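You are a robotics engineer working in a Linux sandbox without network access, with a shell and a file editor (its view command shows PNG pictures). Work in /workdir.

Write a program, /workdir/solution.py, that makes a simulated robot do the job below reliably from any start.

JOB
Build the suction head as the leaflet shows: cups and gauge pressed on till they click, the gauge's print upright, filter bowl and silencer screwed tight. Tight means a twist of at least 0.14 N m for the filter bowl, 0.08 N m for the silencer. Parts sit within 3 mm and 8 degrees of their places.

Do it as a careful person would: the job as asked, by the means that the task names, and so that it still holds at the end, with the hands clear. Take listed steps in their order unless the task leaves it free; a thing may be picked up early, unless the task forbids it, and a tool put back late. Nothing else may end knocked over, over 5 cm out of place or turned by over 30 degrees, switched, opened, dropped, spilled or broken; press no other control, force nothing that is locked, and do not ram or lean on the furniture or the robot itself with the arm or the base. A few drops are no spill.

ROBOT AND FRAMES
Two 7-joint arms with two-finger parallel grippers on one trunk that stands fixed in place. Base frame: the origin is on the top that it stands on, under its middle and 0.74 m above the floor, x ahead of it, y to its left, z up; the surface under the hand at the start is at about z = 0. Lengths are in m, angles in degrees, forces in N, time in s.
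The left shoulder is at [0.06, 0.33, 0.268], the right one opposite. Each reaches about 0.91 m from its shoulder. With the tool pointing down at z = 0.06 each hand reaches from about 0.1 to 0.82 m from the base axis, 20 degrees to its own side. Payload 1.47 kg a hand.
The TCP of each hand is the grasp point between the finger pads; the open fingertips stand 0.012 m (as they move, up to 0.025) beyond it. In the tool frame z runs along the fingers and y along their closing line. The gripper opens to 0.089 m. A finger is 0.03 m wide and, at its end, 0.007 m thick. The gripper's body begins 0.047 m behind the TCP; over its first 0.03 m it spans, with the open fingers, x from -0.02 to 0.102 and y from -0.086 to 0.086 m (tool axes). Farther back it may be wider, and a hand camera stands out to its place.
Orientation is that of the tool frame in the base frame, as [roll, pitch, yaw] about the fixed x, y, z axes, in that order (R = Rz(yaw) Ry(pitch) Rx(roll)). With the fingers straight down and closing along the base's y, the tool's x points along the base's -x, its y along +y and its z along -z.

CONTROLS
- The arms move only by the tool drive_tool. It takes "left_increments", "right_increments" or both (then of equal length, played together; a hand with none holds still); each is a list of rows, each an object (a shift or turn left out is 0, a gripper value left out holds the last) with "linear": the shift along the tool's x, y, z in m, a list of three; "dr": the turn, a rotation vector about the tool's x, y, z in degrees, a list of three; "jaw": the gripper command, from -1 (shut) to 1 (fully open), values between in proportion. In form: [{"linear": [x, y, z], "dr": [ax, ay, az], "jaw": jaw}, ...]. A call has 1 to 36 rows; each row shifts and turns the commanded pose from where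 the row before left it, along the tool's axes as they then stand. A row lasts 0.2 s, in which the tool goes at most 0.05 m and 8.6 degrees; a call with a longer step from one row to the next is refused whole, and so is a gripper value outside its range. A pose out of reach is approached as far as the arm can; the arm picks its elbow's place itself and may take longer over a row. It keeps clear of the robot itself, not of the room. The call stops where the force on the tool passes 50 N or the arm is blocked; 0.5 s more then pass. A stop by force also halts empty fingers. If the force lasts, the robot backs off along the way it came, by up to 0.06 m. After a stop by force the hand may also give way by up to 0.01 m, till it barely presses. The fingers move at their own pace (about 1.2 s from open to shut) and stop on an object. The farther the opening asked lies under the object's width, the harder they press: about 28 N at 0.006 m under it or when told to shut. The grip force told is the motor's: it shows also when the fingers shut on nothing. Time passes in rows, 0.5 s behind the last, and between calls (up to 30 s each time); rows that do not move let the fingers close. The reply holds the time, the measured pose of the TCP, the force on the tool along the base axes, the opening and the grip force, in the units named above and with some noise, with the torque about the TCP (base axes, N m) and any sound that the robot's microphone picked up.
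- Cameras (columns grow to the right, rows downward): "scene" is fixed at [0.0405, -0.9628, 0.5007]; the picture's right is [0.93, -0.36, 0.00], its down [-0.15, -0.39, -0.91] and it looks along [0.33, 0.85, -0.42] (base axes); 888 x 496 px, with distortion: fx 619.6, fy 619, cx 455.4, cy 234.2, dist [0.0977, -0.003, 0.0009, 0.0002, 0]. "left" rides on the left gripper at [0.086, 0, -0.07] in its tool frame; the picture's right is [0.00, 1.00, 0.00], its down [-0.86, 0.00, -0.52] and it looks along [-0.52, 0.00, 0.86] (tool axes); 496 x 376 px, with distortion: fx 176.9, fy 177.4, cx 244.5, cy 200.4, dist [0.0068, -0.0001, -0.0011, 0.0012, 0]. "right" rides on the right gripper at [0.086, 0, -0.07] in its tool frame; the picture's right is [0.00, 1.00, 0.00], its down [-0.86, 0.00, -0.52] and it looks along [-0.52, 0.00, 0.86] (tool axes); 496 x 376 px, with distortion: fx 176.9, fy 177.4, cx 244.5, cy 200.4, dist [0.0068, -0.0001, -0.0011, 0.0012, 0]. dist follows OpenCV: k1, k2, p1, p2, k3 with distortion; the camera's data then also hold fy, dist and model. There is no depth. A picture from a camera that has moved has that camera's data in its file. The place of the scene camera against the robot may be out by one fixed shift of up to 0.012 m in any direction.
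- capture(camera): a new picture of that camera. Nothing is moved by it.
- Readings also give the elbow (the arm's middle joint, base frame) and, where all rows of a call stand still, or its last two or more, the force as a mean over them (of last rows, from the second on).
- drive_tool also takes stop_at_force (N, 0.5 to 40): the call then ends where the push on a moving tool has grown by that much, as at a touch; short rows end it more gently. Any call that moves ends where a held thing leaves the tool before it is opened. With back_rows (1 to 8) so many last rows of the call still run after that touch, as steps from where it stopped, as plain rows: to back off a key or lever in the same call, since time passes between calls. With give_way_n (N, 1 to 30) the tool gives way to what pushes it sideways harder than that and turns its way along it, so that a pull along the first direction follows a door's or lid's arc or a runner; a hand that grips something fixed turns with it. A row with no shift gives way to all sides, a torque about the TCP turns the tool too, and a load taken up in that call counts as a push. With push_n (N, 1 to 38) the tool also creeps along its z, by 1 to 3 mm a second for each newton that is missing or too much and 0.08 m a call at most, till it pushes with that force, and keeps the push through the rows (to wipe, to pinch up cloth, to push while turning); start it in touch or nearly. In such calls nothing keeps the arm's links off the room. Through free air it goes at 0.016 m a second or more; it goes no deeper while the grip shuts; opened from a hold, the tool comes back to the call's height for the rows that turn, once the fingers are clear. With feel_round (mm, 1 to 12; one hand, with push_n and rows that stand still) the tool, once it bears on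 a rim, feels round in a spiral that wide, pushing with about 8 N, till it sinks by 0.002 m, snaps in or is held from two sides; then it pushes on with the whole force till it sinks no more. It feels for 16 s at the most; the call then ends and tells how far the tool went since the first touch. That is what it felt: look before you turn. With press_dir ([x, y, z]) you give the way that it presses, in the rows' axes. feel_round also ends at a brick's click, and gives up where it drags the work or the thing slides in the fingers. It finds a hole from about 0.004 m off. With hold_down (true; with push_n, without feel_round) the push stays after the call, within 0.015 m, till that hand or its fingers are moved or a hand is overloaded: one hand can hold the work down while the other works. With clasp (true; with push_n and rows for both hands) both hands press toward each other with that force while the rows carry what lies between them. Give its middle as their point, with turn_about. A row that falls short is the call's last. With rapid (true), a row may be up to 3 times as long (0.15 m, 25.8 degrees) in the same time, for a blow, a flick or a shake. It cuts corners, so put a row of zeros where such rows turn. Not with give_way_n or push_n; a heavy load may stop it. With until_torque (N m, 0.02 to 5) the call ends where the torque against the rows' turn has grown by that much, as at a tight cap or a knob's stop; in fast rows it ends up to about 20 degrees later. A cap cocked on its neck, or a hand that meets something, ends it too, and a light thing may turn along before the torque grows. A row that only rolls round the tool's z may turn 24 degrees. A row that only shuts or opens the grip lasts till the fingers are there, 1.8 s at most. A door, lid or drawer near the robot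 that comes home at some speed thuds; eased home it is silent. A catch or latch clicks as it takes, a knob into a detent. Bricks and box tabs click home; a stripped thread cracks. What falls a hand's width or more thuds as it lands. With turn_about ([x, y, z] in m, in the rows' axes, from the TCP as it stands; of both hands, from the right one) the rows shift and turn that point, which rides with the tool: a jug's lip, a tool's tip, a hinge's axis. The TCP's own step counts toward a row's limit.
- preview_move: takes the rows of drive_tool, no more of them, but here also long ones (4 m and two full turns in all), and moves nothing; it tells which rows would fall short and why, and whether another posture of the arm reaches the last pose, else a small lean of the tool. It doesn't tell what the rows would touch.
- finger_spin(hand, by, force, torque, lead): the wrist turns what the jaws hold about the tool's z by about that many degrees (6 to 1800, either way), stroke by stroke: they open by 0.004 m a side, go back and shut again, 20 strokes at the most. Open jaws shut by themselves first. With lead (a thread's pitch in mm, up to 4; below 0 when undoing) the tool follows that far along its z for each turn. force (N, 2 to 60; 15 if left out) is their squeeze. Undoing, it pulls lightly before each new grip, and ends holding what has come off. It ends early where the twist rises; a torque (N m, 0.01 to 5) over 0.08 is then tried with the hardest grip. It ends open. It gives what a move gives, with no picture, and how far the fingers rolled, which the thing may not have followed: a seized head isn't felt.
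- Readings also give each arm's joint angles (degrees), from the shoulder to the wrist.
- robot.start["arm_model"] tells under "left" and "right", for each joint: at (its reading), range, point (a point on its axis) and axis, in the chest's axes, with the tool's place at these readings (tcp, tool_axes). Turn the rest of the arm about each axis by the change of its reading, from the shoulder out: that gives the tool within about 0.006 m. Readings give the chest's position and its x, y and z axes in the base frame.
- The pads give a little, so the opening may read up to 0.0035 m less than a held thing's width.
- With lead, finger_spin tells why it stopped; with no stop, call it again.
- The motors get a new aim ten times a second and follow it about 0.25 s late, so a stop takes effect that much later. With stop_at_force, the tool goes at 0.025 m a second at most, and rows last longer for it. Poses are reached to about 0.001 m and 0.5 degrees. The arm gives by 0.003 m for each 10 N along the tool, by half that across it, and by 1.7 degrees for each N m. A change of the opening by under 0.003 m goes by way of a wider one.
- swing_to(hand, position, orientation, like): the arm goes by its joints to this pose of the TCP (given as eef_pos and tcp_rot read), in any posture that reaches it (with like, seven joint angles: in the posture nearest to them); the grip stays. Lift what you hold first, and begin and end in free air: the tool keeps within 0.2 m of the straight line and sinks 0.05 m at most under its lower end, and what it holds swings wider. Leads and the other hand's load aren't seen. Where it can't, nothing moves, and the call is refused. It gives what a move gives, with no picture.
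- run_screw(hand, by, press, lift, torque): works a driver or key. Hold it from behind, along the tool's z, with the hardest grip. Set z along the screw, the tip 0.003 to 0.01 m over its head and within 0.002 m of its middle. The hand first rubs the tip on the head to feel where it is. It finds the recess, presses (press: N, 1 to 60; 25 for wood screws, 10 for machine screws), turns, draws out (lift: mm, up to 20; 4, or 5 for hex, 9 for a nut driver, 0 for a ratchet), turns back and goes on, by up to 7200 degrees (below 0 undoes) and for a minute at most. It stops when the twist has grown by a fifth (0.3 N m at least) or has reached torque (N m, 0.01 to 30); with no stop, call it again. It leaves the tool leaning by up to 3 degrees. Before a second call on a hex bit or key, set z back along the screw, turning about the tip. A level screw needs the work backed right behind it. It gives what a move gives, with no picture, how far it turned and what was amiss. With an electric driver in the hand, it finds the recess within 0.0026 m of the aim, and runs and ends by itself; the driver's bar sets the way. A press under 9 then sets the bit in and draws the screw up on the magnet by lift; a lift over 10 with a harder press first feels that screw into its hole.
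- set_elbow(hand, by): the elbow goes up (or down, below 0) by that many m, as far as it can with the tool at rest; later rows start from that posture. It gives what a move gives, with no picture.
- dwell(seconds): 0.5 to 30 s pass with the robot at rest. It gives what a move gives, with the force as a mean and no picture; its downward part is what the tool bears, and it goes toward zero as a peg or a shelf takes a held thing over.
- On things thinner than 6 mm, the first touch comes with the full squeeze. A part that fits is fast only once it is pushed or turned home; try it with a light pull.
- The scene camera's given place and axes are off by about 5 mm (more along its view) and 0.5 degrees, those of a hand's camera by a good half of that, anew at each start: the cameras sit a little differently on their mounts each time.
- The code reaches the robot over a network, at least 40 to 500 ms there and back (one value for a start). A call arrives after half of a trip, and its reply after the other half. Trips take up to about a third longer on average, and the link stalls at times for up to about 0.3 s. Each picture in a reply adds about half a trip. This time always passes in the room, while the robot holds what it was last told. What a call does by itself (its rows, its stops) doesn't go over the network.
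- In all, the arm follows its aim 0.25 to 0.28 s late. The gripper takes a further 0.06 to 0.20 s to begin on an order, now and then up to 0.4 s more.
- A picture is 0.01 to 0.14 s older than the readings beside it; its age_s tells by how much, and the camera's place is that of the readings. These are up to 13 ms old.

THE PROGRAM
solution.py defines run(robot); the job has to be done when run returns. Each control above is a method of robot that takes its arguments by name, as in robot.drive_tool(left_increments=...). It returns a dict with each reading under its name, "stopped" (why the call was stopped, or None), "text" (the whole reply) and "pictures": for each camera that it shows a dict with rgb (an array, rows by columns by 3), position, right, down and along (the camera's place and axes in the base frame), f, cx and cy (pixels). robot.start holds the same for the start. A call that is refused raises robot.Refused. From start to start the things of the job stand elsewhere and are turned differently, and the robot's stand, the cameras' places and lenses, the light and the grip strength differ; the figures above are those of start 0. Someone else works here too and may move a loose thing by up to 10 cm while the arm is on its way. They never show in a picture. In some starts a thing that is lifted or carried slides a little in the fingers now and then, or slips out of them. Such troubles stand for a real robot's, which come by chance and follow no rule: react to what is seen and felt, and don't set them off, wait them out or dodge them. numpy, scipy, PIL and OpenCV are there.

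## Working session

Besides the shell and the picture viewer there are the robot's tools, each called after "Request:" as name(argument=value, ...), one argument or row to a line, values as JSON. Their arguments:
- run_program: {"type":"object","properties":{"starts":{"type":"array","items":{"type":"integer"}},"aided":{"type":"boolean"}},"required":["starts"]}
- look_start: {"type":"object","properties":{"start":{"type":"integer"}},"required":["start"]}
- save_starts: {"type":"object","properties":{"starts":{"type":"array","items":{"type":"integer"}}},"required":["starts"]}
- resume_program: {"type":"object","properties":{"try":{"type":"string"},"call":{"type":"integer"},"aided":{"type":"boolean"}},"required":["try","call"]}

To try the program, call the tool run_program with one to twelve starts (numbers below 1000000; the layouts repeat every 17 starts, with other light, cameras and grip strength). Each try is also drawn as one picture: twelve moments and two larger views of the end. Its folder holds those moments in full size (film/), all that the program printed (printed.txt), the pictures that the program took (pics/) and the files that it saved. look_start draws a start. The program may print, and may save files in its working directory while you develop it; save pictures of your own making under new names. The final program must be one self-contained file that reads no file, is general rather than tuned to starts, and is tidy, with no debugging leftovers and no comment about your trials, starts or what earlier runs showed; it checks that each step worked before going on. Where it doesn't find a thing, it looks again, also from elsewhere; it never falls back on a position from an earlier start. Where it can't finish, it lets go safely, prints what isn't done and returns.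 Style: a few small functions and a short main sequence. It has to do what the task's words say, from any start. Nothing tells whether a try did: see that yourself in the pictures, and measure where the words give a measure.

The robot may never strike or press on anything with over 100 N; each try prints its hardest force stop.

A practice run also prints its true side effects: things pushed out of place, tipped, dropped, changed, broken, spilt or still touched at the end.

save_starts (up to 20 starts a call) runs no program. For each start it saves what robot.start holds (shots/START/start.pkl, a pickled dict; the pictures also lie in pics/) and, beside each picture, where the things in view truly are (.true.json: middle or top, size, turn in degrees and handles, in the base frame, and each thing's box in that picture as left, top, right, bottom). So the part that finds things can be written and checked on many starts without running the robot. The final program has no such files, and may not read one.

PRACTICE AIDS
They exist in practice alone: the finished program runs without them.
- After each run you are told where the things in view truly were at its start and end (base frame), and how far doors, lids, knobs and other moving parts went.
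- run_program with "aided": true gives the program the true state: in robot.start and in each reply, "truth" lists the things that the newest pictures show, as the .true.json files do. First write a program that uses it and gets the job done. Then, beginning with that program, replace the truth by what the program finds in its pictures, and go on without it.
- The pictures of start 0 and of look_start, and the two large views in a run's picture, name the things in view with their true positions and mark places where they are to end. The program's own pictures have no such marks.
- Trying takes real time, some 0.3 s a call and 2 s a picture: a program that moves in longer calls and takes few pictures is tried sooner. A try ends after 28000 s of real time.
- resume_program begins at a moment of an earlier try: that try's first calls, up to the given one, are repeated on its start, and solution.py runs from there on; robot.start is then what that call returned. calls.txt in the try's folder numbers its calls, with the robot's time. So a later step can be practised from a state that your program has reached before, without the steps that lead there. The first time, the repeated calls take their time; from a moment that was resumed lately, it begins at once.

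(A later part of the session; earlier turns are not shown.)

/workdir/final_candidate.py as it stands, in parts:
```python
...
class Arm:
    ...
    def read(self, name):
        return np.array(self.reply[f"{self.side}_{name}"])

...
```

View /workdir/view/s.png

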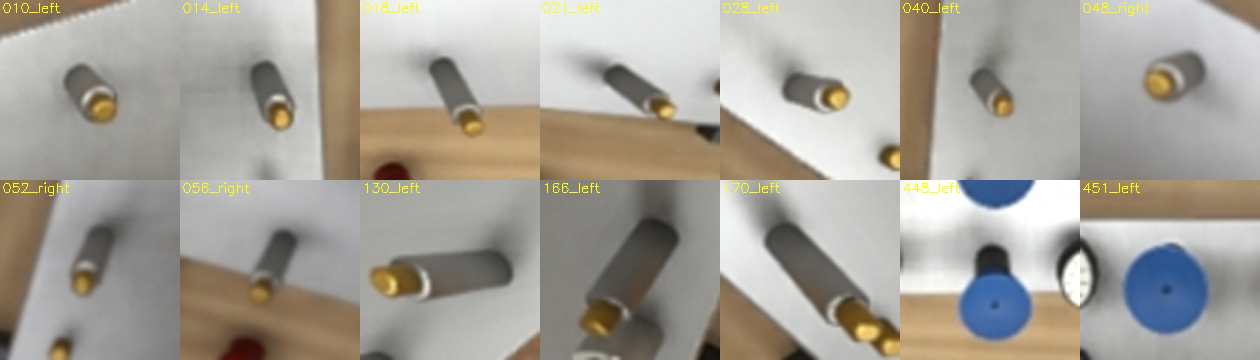

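Request:
run_program(
  starts=[4009,4010,4011,4012,4013,4014,4015,4016],
)

```text
start 4009: the program ran to its end; ended at 946 s after 415 calls; force stops 0; side effects: none; picture: runs/027_start4009/film.png
truly, at the start (base frame, m): long spacer sleeve middle [0.197, 0.345, 0.019], turned 116.0 degrees; long spacer sleeve middle [0.346, 0.256, 0.019], turned 45.0 degrees; short spacer sleeve middle [0.327, 0.351, 0.012], turned -115.0 degrees; short spacer sleeve middle [0.472, 0.087, 0.012], turned 38.0 degrees; long spacer sleeve middle [0.372, 0.33, 0.019], turned -11.0 degrees; long spacer sleeve middle [0.499, 0.269, 0.019], turned -66.0 degrees; filter element middle [0.286, 0.26, 0.017], turned 33.0 degrees; large suction cup middle [0.256, 0.095, 0.015], turned -18.0 degrees; large suction cup middle [0.178, -0.035, 0.015], turned -1.0 degrees; large suction cup middle [0.231, -0.35, 0.015], turned -146.0 degrees; large suction cup middle [0.48, -0.126, 0.015], turned 33.0 degrees; small suction cup middle [0.205, -0.124, 0.015], turned 53.0 degrees; small suction cup middle [0.388, -0.247, 0.015], turned -118.0 degrees; filter bowl middle [0.43, 0.206, 0.026], turned -1.0 degrees; silencer middle [0.21, -0.27, 0.023], turned -120.0 degrees; vacuum gauge middle [0.449, -0.194, 0.015], turned 67.0 degrees
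truly, at the end (base frame, m): long spacer sleeve middle [0.405, 0.152, 0.053], turned -70.0 degrees; long spacer sleeve middle [0.335, 0.152, 0.053], turned 14.0 degrees; short spacer sleeve middle [0.336, 0.085, 0.046], turned 154.0 degrees; short spacer sleeve middle [0.405, 0.085, 0.046], turned 63.0 degrees; long spacer sleeve middle [0.405, 0.018, 0.053], turned -102.0 degrees; long spacer sleeve middle [0.335, 0.018, 0.053], turned -61.0 degrees; filter element middle [0.397, -0.052, 0.061], turned -4.0 degrees; large suction cup middle [0.405, 0.152, 0.087], turned 20.0 degrees; large suction cup middle [0.335, 0.152, 0.087], turned 38.0 degrees; large suction cup middle [0.335, 0.018, 0.087], turned -121.0 degrees; large suction cup middle [0.405, 0.018, 0.087], turned 53.0 degrees; small suction cup middle [0.405, 0.085, 0.073], turned 132.0 degrees; small suction cup middle [0.335, 0.085, 0.073], turned -56.0 degrees; filter bowl middle [0.398, -0.052, 0.061], turned -165.0 degrees; silencer middle [0.338, -0.098, 0.057], turned -117.0 degrees; vacuum gauge middle [0.335, -0.04, 0.049], turned -90.0 degrees
Trying the long sleeve again: the part can't be mounted as it is held.
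Trying the large cup again: the part can't be mounted as it is held.
Trying the silencer again: the part can't be mounted as it is held.
The suction head is built.

start 4010: the program ran to its end; ended at 894 s after 441 calls; force stops 0; side effects: none; picture: runs/027_start4010/film.png
truly, at the start (base frame, m): long spacer sleeve middle [0.332, 0.437, 0.019], turned 38.0 degrees; long spacer sleeve middle [0.43, 0.234, 0.019], turned 120.0 degrees; short spacer sleeve middle [0.43, 0.331, 0.012], turned -110.0 degrees; short spacer sleeve middle [0.246, 0.353, 0.012], turned -62.0 degrees; long spacer sleeve middle [0.3, 0.079, 0.019], turned 97.0 degrees; long spacer sleeve middle [0.192, 0.308, 0.019], turned 176.0 degrees; filter element middle [0.315, 0.275, 0.017], turned -66.0 degrees; large suction cup middle [0.492, -0.108, 0.015], turned -128.0 degrees; large suction cup middle [0.259, -0.048, 0.015], turned 160.0 degrees; large suction cup middle [0.416, -0.274, 0.015], turned -20.0 degrees; large suction cup middle [0.171, -0.105, 0.015], turned -135.0 degrees; small suction cup middle [0.344, -0.199, 0.015], turned -20.0 degrees; small suction cup middle [0.265, -0.414, 0.015], turned 156.0 degrees; filter bowl middle [0.499, 0.329, 0.026], turned 38.0 degrees; silencer middle [0.53, -0.367, 0.023], turned 164.0 degrees; vacuum gauge middle [0.621, -0.299, 0.015], turned 37.0 degrees
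truly, at the end (base frame, m): long spacer sleeve middle [0.335, 0.152, 0.053], turned -63.0 degrees; long spacer sleeve middle [0.334, 0.018, 0.053], turned 86.0 degrees; short spacer sleeve middle [0.405, 0.085, 0.046], turned -103.0 degrees; short spacer sleeve middle [0.335, 0.085, 0.046], turned -148.0 degrees; long spacer sleeve middle [0.405, 0.017, 0.053], turned 100.0 degrees; long spacer sleeve middle [0.405, 0.152, 0.053], turned -127.0 degrees; filter element middle [0.398, -0.052, 0.061], turned -94.0 degrees; large suction cup middle [0.335, 0.018, 0.087], turned -74.0 degrees; large suction cup middle [0.335, 0.152, 0.087], turned -165.0 degrees; large suction cup middle [0.405, 0.018, 0.087], turned 61.0 degrees; large suction cup middle [0.405, 0.152, 0.087], turned -84.0 degrees; small suction cup middle [0.405, 0.085, 0.073], turned 22.0 degrees; small suction cup middle [0.335, 0.085, 0.073], turned -126.0 degrees; filter bowl middle [0.398, -0.052, 0.061], turned -144.0 degrees; silencer middle [0.338, -0.098, 0.057], turned -152.0 degrees; vacuum gauge middle [0.335, -0.04, 0.049], turned -90.0 degrees
Trying the short sleeve again: the fingers didn't get the part.
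Trying the short sleeve again: the part can't be mounted as it is held.
Trying the long sleeve again: the part can't be mounted as it is held.
The suction head is built.

start 4011: the program ran to its end; ended at 890 s after 427 calls; force stops 0; side effects: none; picture: runs/027_start4011/film.png
truly, at the start (base frame, m): long spacer sleeve middle [0.503, 0.324, 0.019], turned -76.0 degrees; long spacer sleeve middle [0.212, 0.432, 0.019], turned 70.0 degrees; short spacer sleeve middle [0.492, 0.421, 0.012], turned -55.0 degrees; short spacer sleeve middle [0.333, 0.385, 0.012], turned -155.0 degrees; long spacer sleeve middle [0.206, 0.389, 0.019], turned 69.0 degrees; long spacer sleeve middle [0.438, 0.314, 0.019], turned 111.0 degrees; filter element middle [0.392, 0.206, 0.017], turned -52.0 degrees; large suction cup middle [0.266, -0.042, 0.015], turned -26.0 degrees; large suction cup middle [0.256, -0.161, 0.015], turned -18.0 degrees; large suction cup middle [0.589, -0.327, 0.015], turned 86.0 degrees; large suction cup middle [0.242, -0.284, 0.015], turned 45.0 degrees; small suction cup middle [0.517, -0.087, 0.015], turned 87.0 degrees; small suction cup middle [0.271, -0.358, 0.015], turned 6.0 degrees; filter bowl middle [0.588, 0.337, 0.026], turned -103.0 degrees; silencer middle [0.518, 0.126, 0.023], turned 8.0 degrees; vacuum gauge middle [0.145, -0.004, 0.015], turned 52.0 degrees
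truly, at the end (base frame, m): long spacer sleeve middle [0.405, 0.152, 0.053], turned 80.0 degrees; short spacer sleeve middle [0.335, 0.085, 0.046], turned -115.0 degrees; short spacer sleeve middle [0.405, 0.085, 0.046], turned 114.0 degrees; long spacer sleeve middle [0.335, 0.153, 0.053], turned 28.0 degrees; long spacer sleeve middle [0.405, 0.018, 0.053], turned 46.0 degrees; filter element middle [0.397, -0.052, 0.061], turned -41.0 degrees; large suction cup middle [0.405, 0.018, 0.087], turned -49.0 degrees; large suction cup middle [0.405, 0.152, 0.087], turned -24.0 degrees; large suction cup middle [0.335, 0.018, 0.087], turned -163.0 degrees; large suction cup middle [0.335, 0.152, 0.087], turned 121.0 degrees; small suction cup middle [0.405, 0.085, 0.073], turned 126.0 degrees; small suction cup middle [0.335, 0.085, 0.073], turned 146.0 degrees; filter bowl middle [0.398, -0.052, 0.061], turned 72.0 degrees; silencer middle [0.338, -0.098, 0.057], turned -70.0 degrees; vacuum gauge middle [0.335, -0.04, 0.049], turned -91.0 degrees; leaflet middle [0.656, 0.005, 0.133], turned -90.0 degrees
Trying the long sleeve again: the part can't be mounted as it is held.
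Trying the long sleeve again: the part can't be mounted as it is held.
Trying the large cup again: the part can't be mounted as it is held.
The suction head is built.

start 4012: the program ran to its end; ended at 973 s after 414 calls; force stops 0; side effects: none; picture: runs/027_start4012/film.png
truly, at the start (base frame, m): long spacer sleeve middle [0.234, 0.383, 0.019], turned 68.0 degrees; long spacer sleeve middle [0.466, 0.214, 0.019], turned -138.0 degrees; short spacer sleeve middle [0.184, 0.297, 0.012], turned 101.0 degrees; short spacer sleeve middle [0.235, 0.101, 0.012], turned 17.0 degrees; long spacer sleeve middle [0.358, 0.281, 0.019], turned -35.0 degrees; long spacer sleeve middle [0.299, -0.003, 0.019], turned 129.0 degrees; filter element middle [0.483, 0.276, 0.017], turned 138.0 degrees; large suction cup middle [0.287, -0.316, 0.015], turned -86.0 degrees; large suction cup middle [0.496, -0.157, 0.015], turned -52.0 degrees; large suction cup middle [0.274, -0.071, 0.015], turned -24.0 degrees; large suction cup middle [0.249, -0.232, 0.015], turned -40.0 degrees; small suction cup middle [0.345, -0.322, 0.015], turned 99.0 degrees; small suction cup middle [0.35, -0.439, 0.015], turned 74.0 degrees; filter bowl middle [0.5, -0.065, 0.026], turned -110.0 degrees; silencer middle [0.318, -0.513, 0.023], turned -50.0 degrees; vacuum gauge middle [0.434, -0.238, 0.015], turned -1.0 degrees
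truly, at the end (base frame, m): long spacer sleeve middle [0.335, -0.082, 0.053], turned 50.0 degrees; long spacer sleeve middle [0.335, 0.052, 0.053], turned -124.0 degrees; short spacer sleeve middle [0.335, -0.015, 0.046], turned 146.0 degrees; short spacer sleeve middle [0.405, -0.015, 0.046], turned -8.0 degrees; long spacer sleeve middle [0.405, -0.082, 0.053], turned -123.0 degrees; long spacer sleeve middle [0.404, 0.052, 0.053], turned 138.0 degrees; filter element middle [0.397, -0.152, 0.061], turned 16.0 degrees; large suction cup middle [0.335, 0.052, 0.087], turned -35.0 degrees; large suction cup middle [0.335, -0.082, 0.087], turned -3.0 degrees; large suction cup middle [0.405, -0.082, 0.087], turned -24.0 degrees; large suction cup middle [0.405, 0.052, 0.087], turned 25.0 degrees; small suction cup middle [0.335, -0.015, 0.073], turned 176.0 degrees; small suction cup middle [0.405, -0.015, 0.073], turned 76.0 degrees; filter bowl middle [0.398, -0.152, 0.061], turned 42.0 degrees; silencer middle [0.338, -0.198, 0.057], turned -33.0 degrees; vacuum gauge middle [0.335, -0.14, 0.049], turned -91.0 degrees
Trying the short sleeve again: the part can't be mounted as it is held.
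Trying the long sleeve again: the part can't be mounted as it is held.
Trying the small cup again: the fingers didn't get the part.
Trying the gauge again: the part can't be mounted as it is held.
The suction head is built.

start 4013: the program ran to its end; ended at 1023 s after 468 calls; force stops 0; side effects: none; picture: runs/027_start4013/film.png
truly, at the start (base frame, m): long spacer sleeve middle [0.321, 0.472, 0.019], turned -87.0 degrees; long spacer sleeve middle [0.522, 0.005, 0.019], turned 177.0 degrees; short spacer sleeve middle [0.165, 0.425, 0.012], turned 158.0 degrees; short spacer sleeve middle [0.197, -0.022, 0.012], turned 4.0 degrees; long spacer sleeve middle [0.406, 0.426, 0.019], turned 159.0 degrees; long spacer sleeve middle [0.223, 0.142, 0.019], turned 132.0 degrees; filter element middle [0.487, 0.083, 0.017], turned 135.0 degrees; large suction cup middle [0.518, -0.256, 0.015], turned -118.0 degrees; large suction cup middle [0.204, -0.091, 0.015], turned 89.0 degrees; large suction cup middle [0.477, -0.131, 0.015], turned 93.0 degrees; large suction cup middle [0.197, -0.44, 0.015], turned -178.0 degrees; small suction cup middle [0.406, -0.275, 0.015], turned 136.0 degrees; small suction cup middle [0.454, -0.4, 0.015], turned -19.0 degrees; filter bowl middle [0.331, 0.226, 0.026], turned -179.0 degrees; silencer middle [0.455, 0.007, 0.023], turned 14.0 degrees; vacuum gauge middle [0.383, -0.436, 0.015], turned -160.0 degrees
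truly, at the end (base frame, m): long spacer sleeve middle [0.335, 0.152, 0.053], turned 165.0 degrees; long spacer sleeve middle [0.335, 0.019, 0.053], turned -168.0 degrees; short spacer sleeve middle [0.335, 0.085, 0.046], turned 45.0 degrees; short spacer sleeve middle [0.404, 0.085, 0.046], turned 20.0 degrees; long spacer sleeve middle [0.405, 0.019, 0.053], turned 158.0 degrees; long spacer sleeve middle [0.405, 0.153, 0.053], turned 122.0 degrees; filter element middle [0.398, -0.052, 0.061], turned 83.0 degrees; large suction cup middle [0.405, 0.018, 0.087], turned -97.0 degrees; large suction cup middle [0.405, 0.152, 0.087], turned 40.0 degrees; large suction cup middle [0.335, 0.152, 0.087], turned 84.0 degrees; large suction cup middle [0.335, 0.018, 0.087], turned 180.0 degrees; small suction cup middle [0.405, 0.085, 0.073], turned -122.0 degrees; small suction cup middle [0.335, 0.085, 0.073], turned 122.0 degrees; filter bowl middle [0.398, -0.052, 0.061], turned 21.0 degrees; silencer middle [0.338, -0.098, 0.057], turned -13.0 degrees; vacuum gauge middle [0.335, -0.04, 0.049], turned -89.0 degrees
Trying the short sleeve again: the part can't be mounted as it is held.
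Trying the large cup again: the part can't be mounted as it is held.
Trying the large cup again: the part slipped out of the fingers.
Trying the large cup again: the part can't be mounted as it is held.
Trying the large cup again: the part can't be mounted as it is held.
The suction head is built.

start 4014: the program ran to its end; ended at 841 s after 395 calls; force stops 0; side effects: none; picture: runs/027_start4014/film.png
truly, at the start (base frame, m): long spacer sleeve middle [0.391, -0.082, 0.019], turned -94.0 degrees; long spacer sleeve middle [0.483, -0.022, 0.019], turned 153.0 degrees; short spacer sleeve middle [0.276, -0.046, 0.012], turned 51.0 degrees; short spacer sleeve middle [0.158, -0.018, 0.012], turned 9.0 degrees; long spacer sleeve middle [0.348, 0.045, 0.019], turned -10.0 degrees; long spacer sleeve middle [0.417, -0.01, 0.019], turned -43.0 degrees; filter element middle [0.104, 0.033, 0.017], turned 24.0 degrees; large suction cup middle [0.481, -0.638, 0.015], turned -153.0 degrees; large suction cup middle [0.228, -0.569, 0.015], turned 40.0 degrees; large suction cup middle [0.507, -0.395, 0.015], turned -29.0 degrees; small suction cup middle [0.28, -0.319, 0.015], turned -96.0 degrees; small suction cup middle [0.442, -0.754, 0.015], turned 112.0 degrees; filter bowl middle [0.457, -0.259, 0.026], turned 160.0 degrees; silencer middle [0.407, -0.448, 0.023], turned -116.0 degrees; vacuum gauge middle [0.208, -0.28, 0.015], turned 153.0 degrees; leaflet middle [0.664, -0.223, 0.133], turned -91.0 degrees
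truly, at the end (base frame, m): long spacer sleeve middle [0.405, -0.148, 0.053], turned -118.0 degrees; long spacer sleeve middle [0.335, -0.282, 0.053], turned 73.0 degrees; short spacer sleeve middle [0.335, -0.215, 0.046], turned -24.0 degrees; short spacer sleeve middle [0.404, -0.215, 0.046], turned -91.0 degrees; long spacer sleeve middle [0.335, -0.148, 0.053], turned -58.0 degrees; long spacer sleeve middle [0.405, -0.282, 0.053], turned -52.0 degrees; filter element middle [0.398, -0.352, 0.061], turned -139.0 degrees; large suction cup middle [0.405, -0.148, 0.087], turned -60.0 degrees; large suction cup middle [0.335, -0.282, 0.087], turned -47.0 degrees; large suction cup middle [0.335, -0.148, 0.087], turned -156.0 degrees; large suction cup middle [0.405, -0.282, 0.087], turned 2.0 degrees; small suction cup middle [0.405, -0.215, 0.073], turned -65.0 degrees; small suction cup middle [0.335, -0.215, 0.073], turned -87.0 degrees; filter bowl middle [0.398, -0.352, 0.061], turned -64.0 degrees; silencer middle [0.338, -0.398, 0.057], turned -95.0 degrees; vacuum gauge middle [0.335, -0.34, 0.049], turned -89.0 degrees
Trying the long sleeve again: the fingers didn't get the part.
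Trying the gauge again: the part can't be mounted as it is held.
Trying the gauge again: the gauge has turned in the fingers.
The suction head is built.

start 4015: the program ran to its end; ended at 893 s after 417 calls; force stops 0; side effects: none; picture: runs/027_start4015/film.png
truly, at the start (base frame, m): long spacer sleeve middle [0.278, 0.234, 0.019], turned -120.0 degrees; long spacer sleeve middle [0.325, 0.31, 0.019], turned 167.0 degrees; short spacer sleeve middle [0.179, 0.29, 0.012], turned -5.0 degrees; short spacer sleeve middle [0.22, 0.052, 0.012], turned -111.0 degrees; long spacer sleeve middle [0.507, 0.069, 0.019], turned 32.0 degrees; long spacer sleeve middle [0.41, 0.27, 0.019], turned 35.0 degrees; filter element middle [0.25, 0.378, 0.017], turned 177.0 degrees; large suction cup middle [0.199, -0.167, 0.015], turned -169.0 degrees; large suction cup middle [0.273, -0.171, 0.015], turned 79.0 degrees; large suction cup middle [0.221, -0.036, 0.015], turned -170.0 degrees; large suction cup middle [0.346, -0.273, 0.015], turned -126.0 degrees; small suction cup middle [0.43, -0.169, 0.015], turned 134.0 degrees; small suction cup middle [0.232, -0.261, 0.015], turned -150.0 degrees; filter bowl middle [0.261, 0.12, 0.026], turned 38.0 degrees; silencer middle [0.459, 0.011, 0.023], turned 28.0 degrees; vacuum gauge middle [0.473, -0.271, 0.015], turned 100.0 degrees
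truly, at the end (base frame, m): long spacer sleeve middle [0.335, 0.152, 0.053], turned -112.0 degrees; long spacer sleeve middle [0.405, 0.018, 0.053], turned 175.0 degrees; short spacer sleeve middle [0.335, 0.085, 0.046], turned 10.0 degrees; short spacer sleeve middle [0.405, 0.086, 0.046], turned -99.0 degrees; long spacer sleeve middle [0.405, 0.153, 0.053], turned 45.0 degrees; long spacer sleeve middle [0.334, 0.018, 0.053], turned 24.0 degrees; filter element middle [0.398, -0.051, 0.061], turned 72.0 degrees; large suction cup middle [0.335, 0.152, 0.087], turned -83.0 degrees; large suction cup middle [0.405, 0.018, 0.087], turned 119.0 degrees; large suction cup middle [0.405, 0.152, 0.087], turned -86.0 degrees; large suction cup middle [0.335, 0.018, 0.087], turned -95.0 degrees; small suction cup middle [0.335, 0.085, 0.073], turned 115.0 degrees; small suction cup middle [0.405, 0.085, 0.073], turned 165.0 degrees; filter bowl middle [0.398, -0.052, 0.061], turned -102.0 degrees; silencer middle [0.338, -0.098, 0.057], turned 2.0 degrees; vacuum gauge middle [0.335, -0.04, 0.049], turned -90.0 degrees
Trying the short sleeve again: the part can't be mounted as it is held.
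Trying the small cup again: the part can't be mounted as it is held.
Trying the filter element again: the fingers didn't get the part.
Trying the filter bowl again: the part slipped out of the fingers.
The suction head is built.

start 4016: the program ran to its end; ended at 910 s after 403 calls; force stops 0; side effects: none; picture: runs/027_start4016/film.png
truly, at the start (base frame, m): long spacer sleeve middle [0.07, 0.207, 0.019], turned 159.0 degrees; long spacer sleeve middle [0.183, 0.065, 0.019], turned 179.0 degrees; short spacer sleeve middle [0.163, 0.186, 0.012], turned -50.0 degrees; short spacer sleeve middle [0.058, 0.123, 0.012], turned -109.0 degrees; long spacer sleeve middle [0.427, 0.057, 0.019], turned -120.0 degrees; filter element middle [0.282, -0.188, 0.017], turned -128.0 degrees; large suction cup middle [0.732, -0.246, 0.015], turned 52.0 degrees; large suction cup middle [0.431, -0.337, 0.015], turned -112.0 degrees; large suction cup middle [0.45, -0.435, 0.015], turned 179.0 degrees; large suction cup middle [0.652, -0.408, 0.015], turned -17.0 degrees; small suction cup middle [0.5, -0.277, 0.015], turned 49.0 degrees; small suction cup middle [0.648, -0.163, 0.015], turned -32.0 degrees; filter bowl middle [0.214, 0.123, 0.026], turned 72.0 degrees; silencer middle [0.445, -0.025, 0.023], turned 26.0 degrees; vacuum gauge middle [0.558, -0.137, 0.015], turned -27.0 degrees; leaflet middle [0.541, 0.137, 0.133], turned -46.0 degrees
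truly, at the end (base frame, m): long spacer sleeve middle [0.415, -0.054, 0.053], turned 165.0 degrees; long spacer sleeve middle [0.27, -0.009, 0.053], turned -157.0 degrees; short spacer sleeve middle [0.318, -0.056, 0.046], turned -15.0 degrees; short spacer sleeve middle [0.367, -0.007, 0.046], turned 178.0 degrees; long spacer sleeve middle [0.321, 0.041, 0.053], turned 33.0 degrees; long spacer sleeve middle [0.366, -0.104, 0.053], turned -153.0 degrees; filter element middle [0.46, -0.109, 0.061], turned -102.0 degrees; large suction cup middle [0.366, -0.104, 0.087], turned 96.0 degrees; large suction cup middle [0.32, 0.04, 0.087], turned -57.0 degrees; large suction cup middle [0.271, -0.009, 0.087], turned -109.0 degrees; large suction cup middle [0.415, -0.054, 0.087], turned 72.0 degrees; small suction cup middle [0.368, -0.007, 0.073], turned 104.0 degrees; small suction cup middle [0.318, -0.057, 0.073], turned 14.0 degrees; filter bowl middle [0.46, -0.109, 0.061], turned -165.0 degrees; silencer middle [0.45, -0.184, 0.057], turned -2.0 degrees; vacuum gauge middle [0.407, -0.145, 0.049], turned -45.0 degrees
Trying the short sleeve again: the part can't be mounted as it is held.
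Trying the long sleeve again: the part can't be mounted as it is held.
The suction head is built.
```

```bash
cd /workdir; python - <<'E'
import glob,cv2,numpy as np
fs=sorted(glob.glob('runs/027_start4011/pics/*.png'))[-3:]
ims=[cv2.resize(cv2.imread(f),None,fx=1.2,fy=1.2,interpolation=cv2.INTER_CUBIC) for f in fs]
for f,i in zip(fs,ims): cv2.putText(i,f.split('/')[-1],(4,16),0,0.6,(0,255,255),2)
cv2.imwrite('view/s.png',np.hstack(ims))
E
grep -c . runs/02[67]*/printed.txt; cat runs/02[67]*/printed.txt | sed 's/.*again: //' | sort | uniq -c; cat dev/recorder.py
```

```text
runs/026_start4000/printed.txt:6
runs/026_start4001/printed.txt:4
runs/026_start4002/printed.txt:4
runs/026_start4003/printed.txt:5
runs/026_start4004/printed.txt:6
runs/026_start4005/printed.txt:2
runs/026_start4006/printed.txt:3
runs/026_start4007/printed.txt:6
runs/026_start4008/printed.txt:4
runs/027_start4009/printed.txt:4
runs/027_start4010/printed.txt:4
runs/027_start4011/printed.txt:4
runs/027_start4012/printed.txt:5
runs/027_start4013/printed.txt:6
runs/027_start4014/printed.txt:4
runs/027_start4015/printed.txt:5
runs/027_start4016/printed.txt:3
     17 The suction head is built.
      7 the fingers didn't get the part.
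      1 the gauge has turned in the fingers.
     45 the part can't be mounted as it is held.
      1 the part doesn't click home.
      4 the part slipped out of the fingers.


_run, _rec, _notes = run, None, []


def note(*items):
    def text(x):
        if isinstance(x, (np.ndarray, np.floating, float)):
            x = np.asarray(x, float)
            return str(np.round(x, 2 if abs(x).max() > 1 and x.size != 5 else 3).tolist())
        return str(x)
    _notes.append(f"{len(_rec.calls) if _rec else 0} {_rec.clock if _rec else 0:.0f}s " + " ".join(map(text, items)))


class _Recorder:
    def __init__(self, robot):
        self._robot, self.start, self.Refused, self.calls, self.clock = robot, robot.start, robot.Refused, [], 0

    def __getattr__(self, name):
        def call(**kw):
            try:
                reply = getattr(self._robot, name)(**kw)
            except self.Refused as e:
                self.calls.append((name, kw, {"refused": str(e)}))
                note("REFUSED", name, str(e)[:150])
                raise
            self.calls.append((name, kw, reply))
            self.clock = reply.get("clock", self.clock)
            if name == "drive_tool" and (reply["stopped"] and len(kw) == 1 or "out of reach" in reply["text"]):
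                note("STOPPED", reply["stopped"], "out of reach" in reply["text"])
            if name == "swing_to" and (reply["stopped"] or abs(np.subtract(kw["like"], reply[kw["hand"] + "_joint angles"])).max() > 30):
                note("STOPPED swing", reply["stopped"], reply[kw["hand"] + "_joint angles"])
            if reply.get("heard") not in (None, "snap"):
                note("HEARD", reply["heard"])
            return reply
        return call


def run(robot):
    import pickle
    global _rec
    _rec = _Recorder(robot)
    try:
        _run(_rec)
    finally:
        pickle.dump((robot.start, _rec.calls), open("log.pkl", "wb"))
        open("notes.txt", "w").write("\n".join(_notes) + "\n")
```

View /workdir/view/s.png

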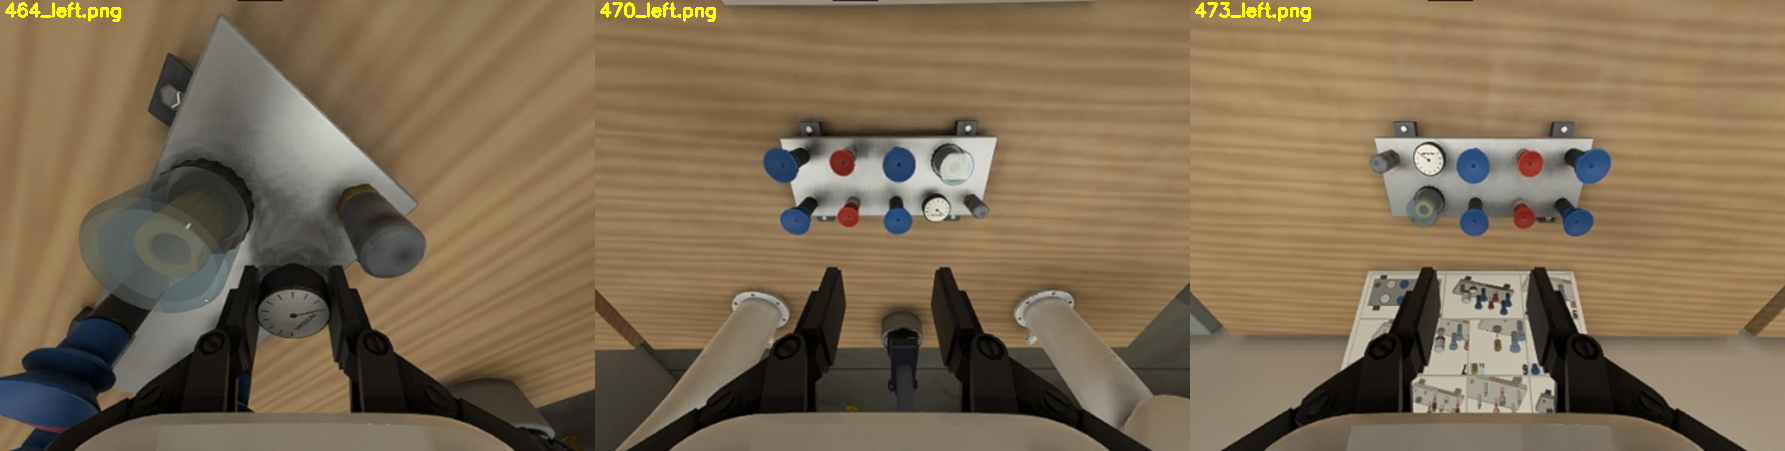

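```bash
cd /workdir; python - <<'E'
import glob,cv2,numpy as np
rows=[]
for run in sorted(glob.glob('runs/02[67]_start*')):
    txt=open(run+'/printed.txt').read()
    if "didn't get" not in txt: continue
    calls=[l.split()[-1] for l in open(run+'/calls.txt') if l.split()[0].isdigit()]
    pics=[f for f in sorted(glob.glob(run+'/pics/*.png')) if '/000_' not in f]
    caps=[i for i,c in enumerate(calls) if c=='capture']
    for k,(a,b) in enumerate(zip(caps,caps[1:])):
        mid=calls[a+1:b]
        if set(mid)=={'drive_tool'} and 5<=len(mid)<=8 and k<len(caps)-5:
            print(run,a,b,len(mid),pics[k],pics[k+1], len(caps),len(pics))
            t=[cv2.imread(pics[j])[40:260,110:390] for j in (k,k+1)]
            t=np.hstack(t).copy(); cv2.putText(t,run[-4:]+' '+pics[k].split('/')[-1],(4,16),0,0.5,(0,255,255),1); rows.append(t)
while len(rows)%3: rows.append(np.zeros_like(rows[0]))
cv2.imwrite('view/s.png',np.vstack([np.hstack(rows[k:k+3]) for k in range(0,len(rows),3)]))
E
```

```text
runs/026_start4003 231 237 5 runs/026_start4003/pics/265_right.png runs/026_start4003/pics/272_right.png 50 50
runs/026_start4007 115 122 6 runs/026_start4007/pics/138_left.png runs/026_start4007/pics/146_left.png 48 48
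runs/026_start4008 98 104 5 runs/026_start4008/pics/123_left.png runs/026_start4008/pics/130_left.png 45 45
runs/027_start4010 65 71 5 runs/027_start4010/pics/079_right.png runs/027_start4010/pics/086_right.png 46 46
runs/027_start4012 194 201 6 runs/027_start4012/pics/230_right.png runs/027_start4012/pics/238_right.png 48 48
runs/027_start4014 126 134 7 runs/027_start4014/pics/150_right.png runs/027_start4014/pics/159_right.png 46 46
runs/027_start4015 313 320 6 runs/027_start4015/pics/354_left.png runs/027_start4015/pics/361_left.png 47 47
runs/027_start4015 339 345 5 runs/027_start4015/pics/381_left.png runs/027_start4015/pics/388_left.png 47 47
```

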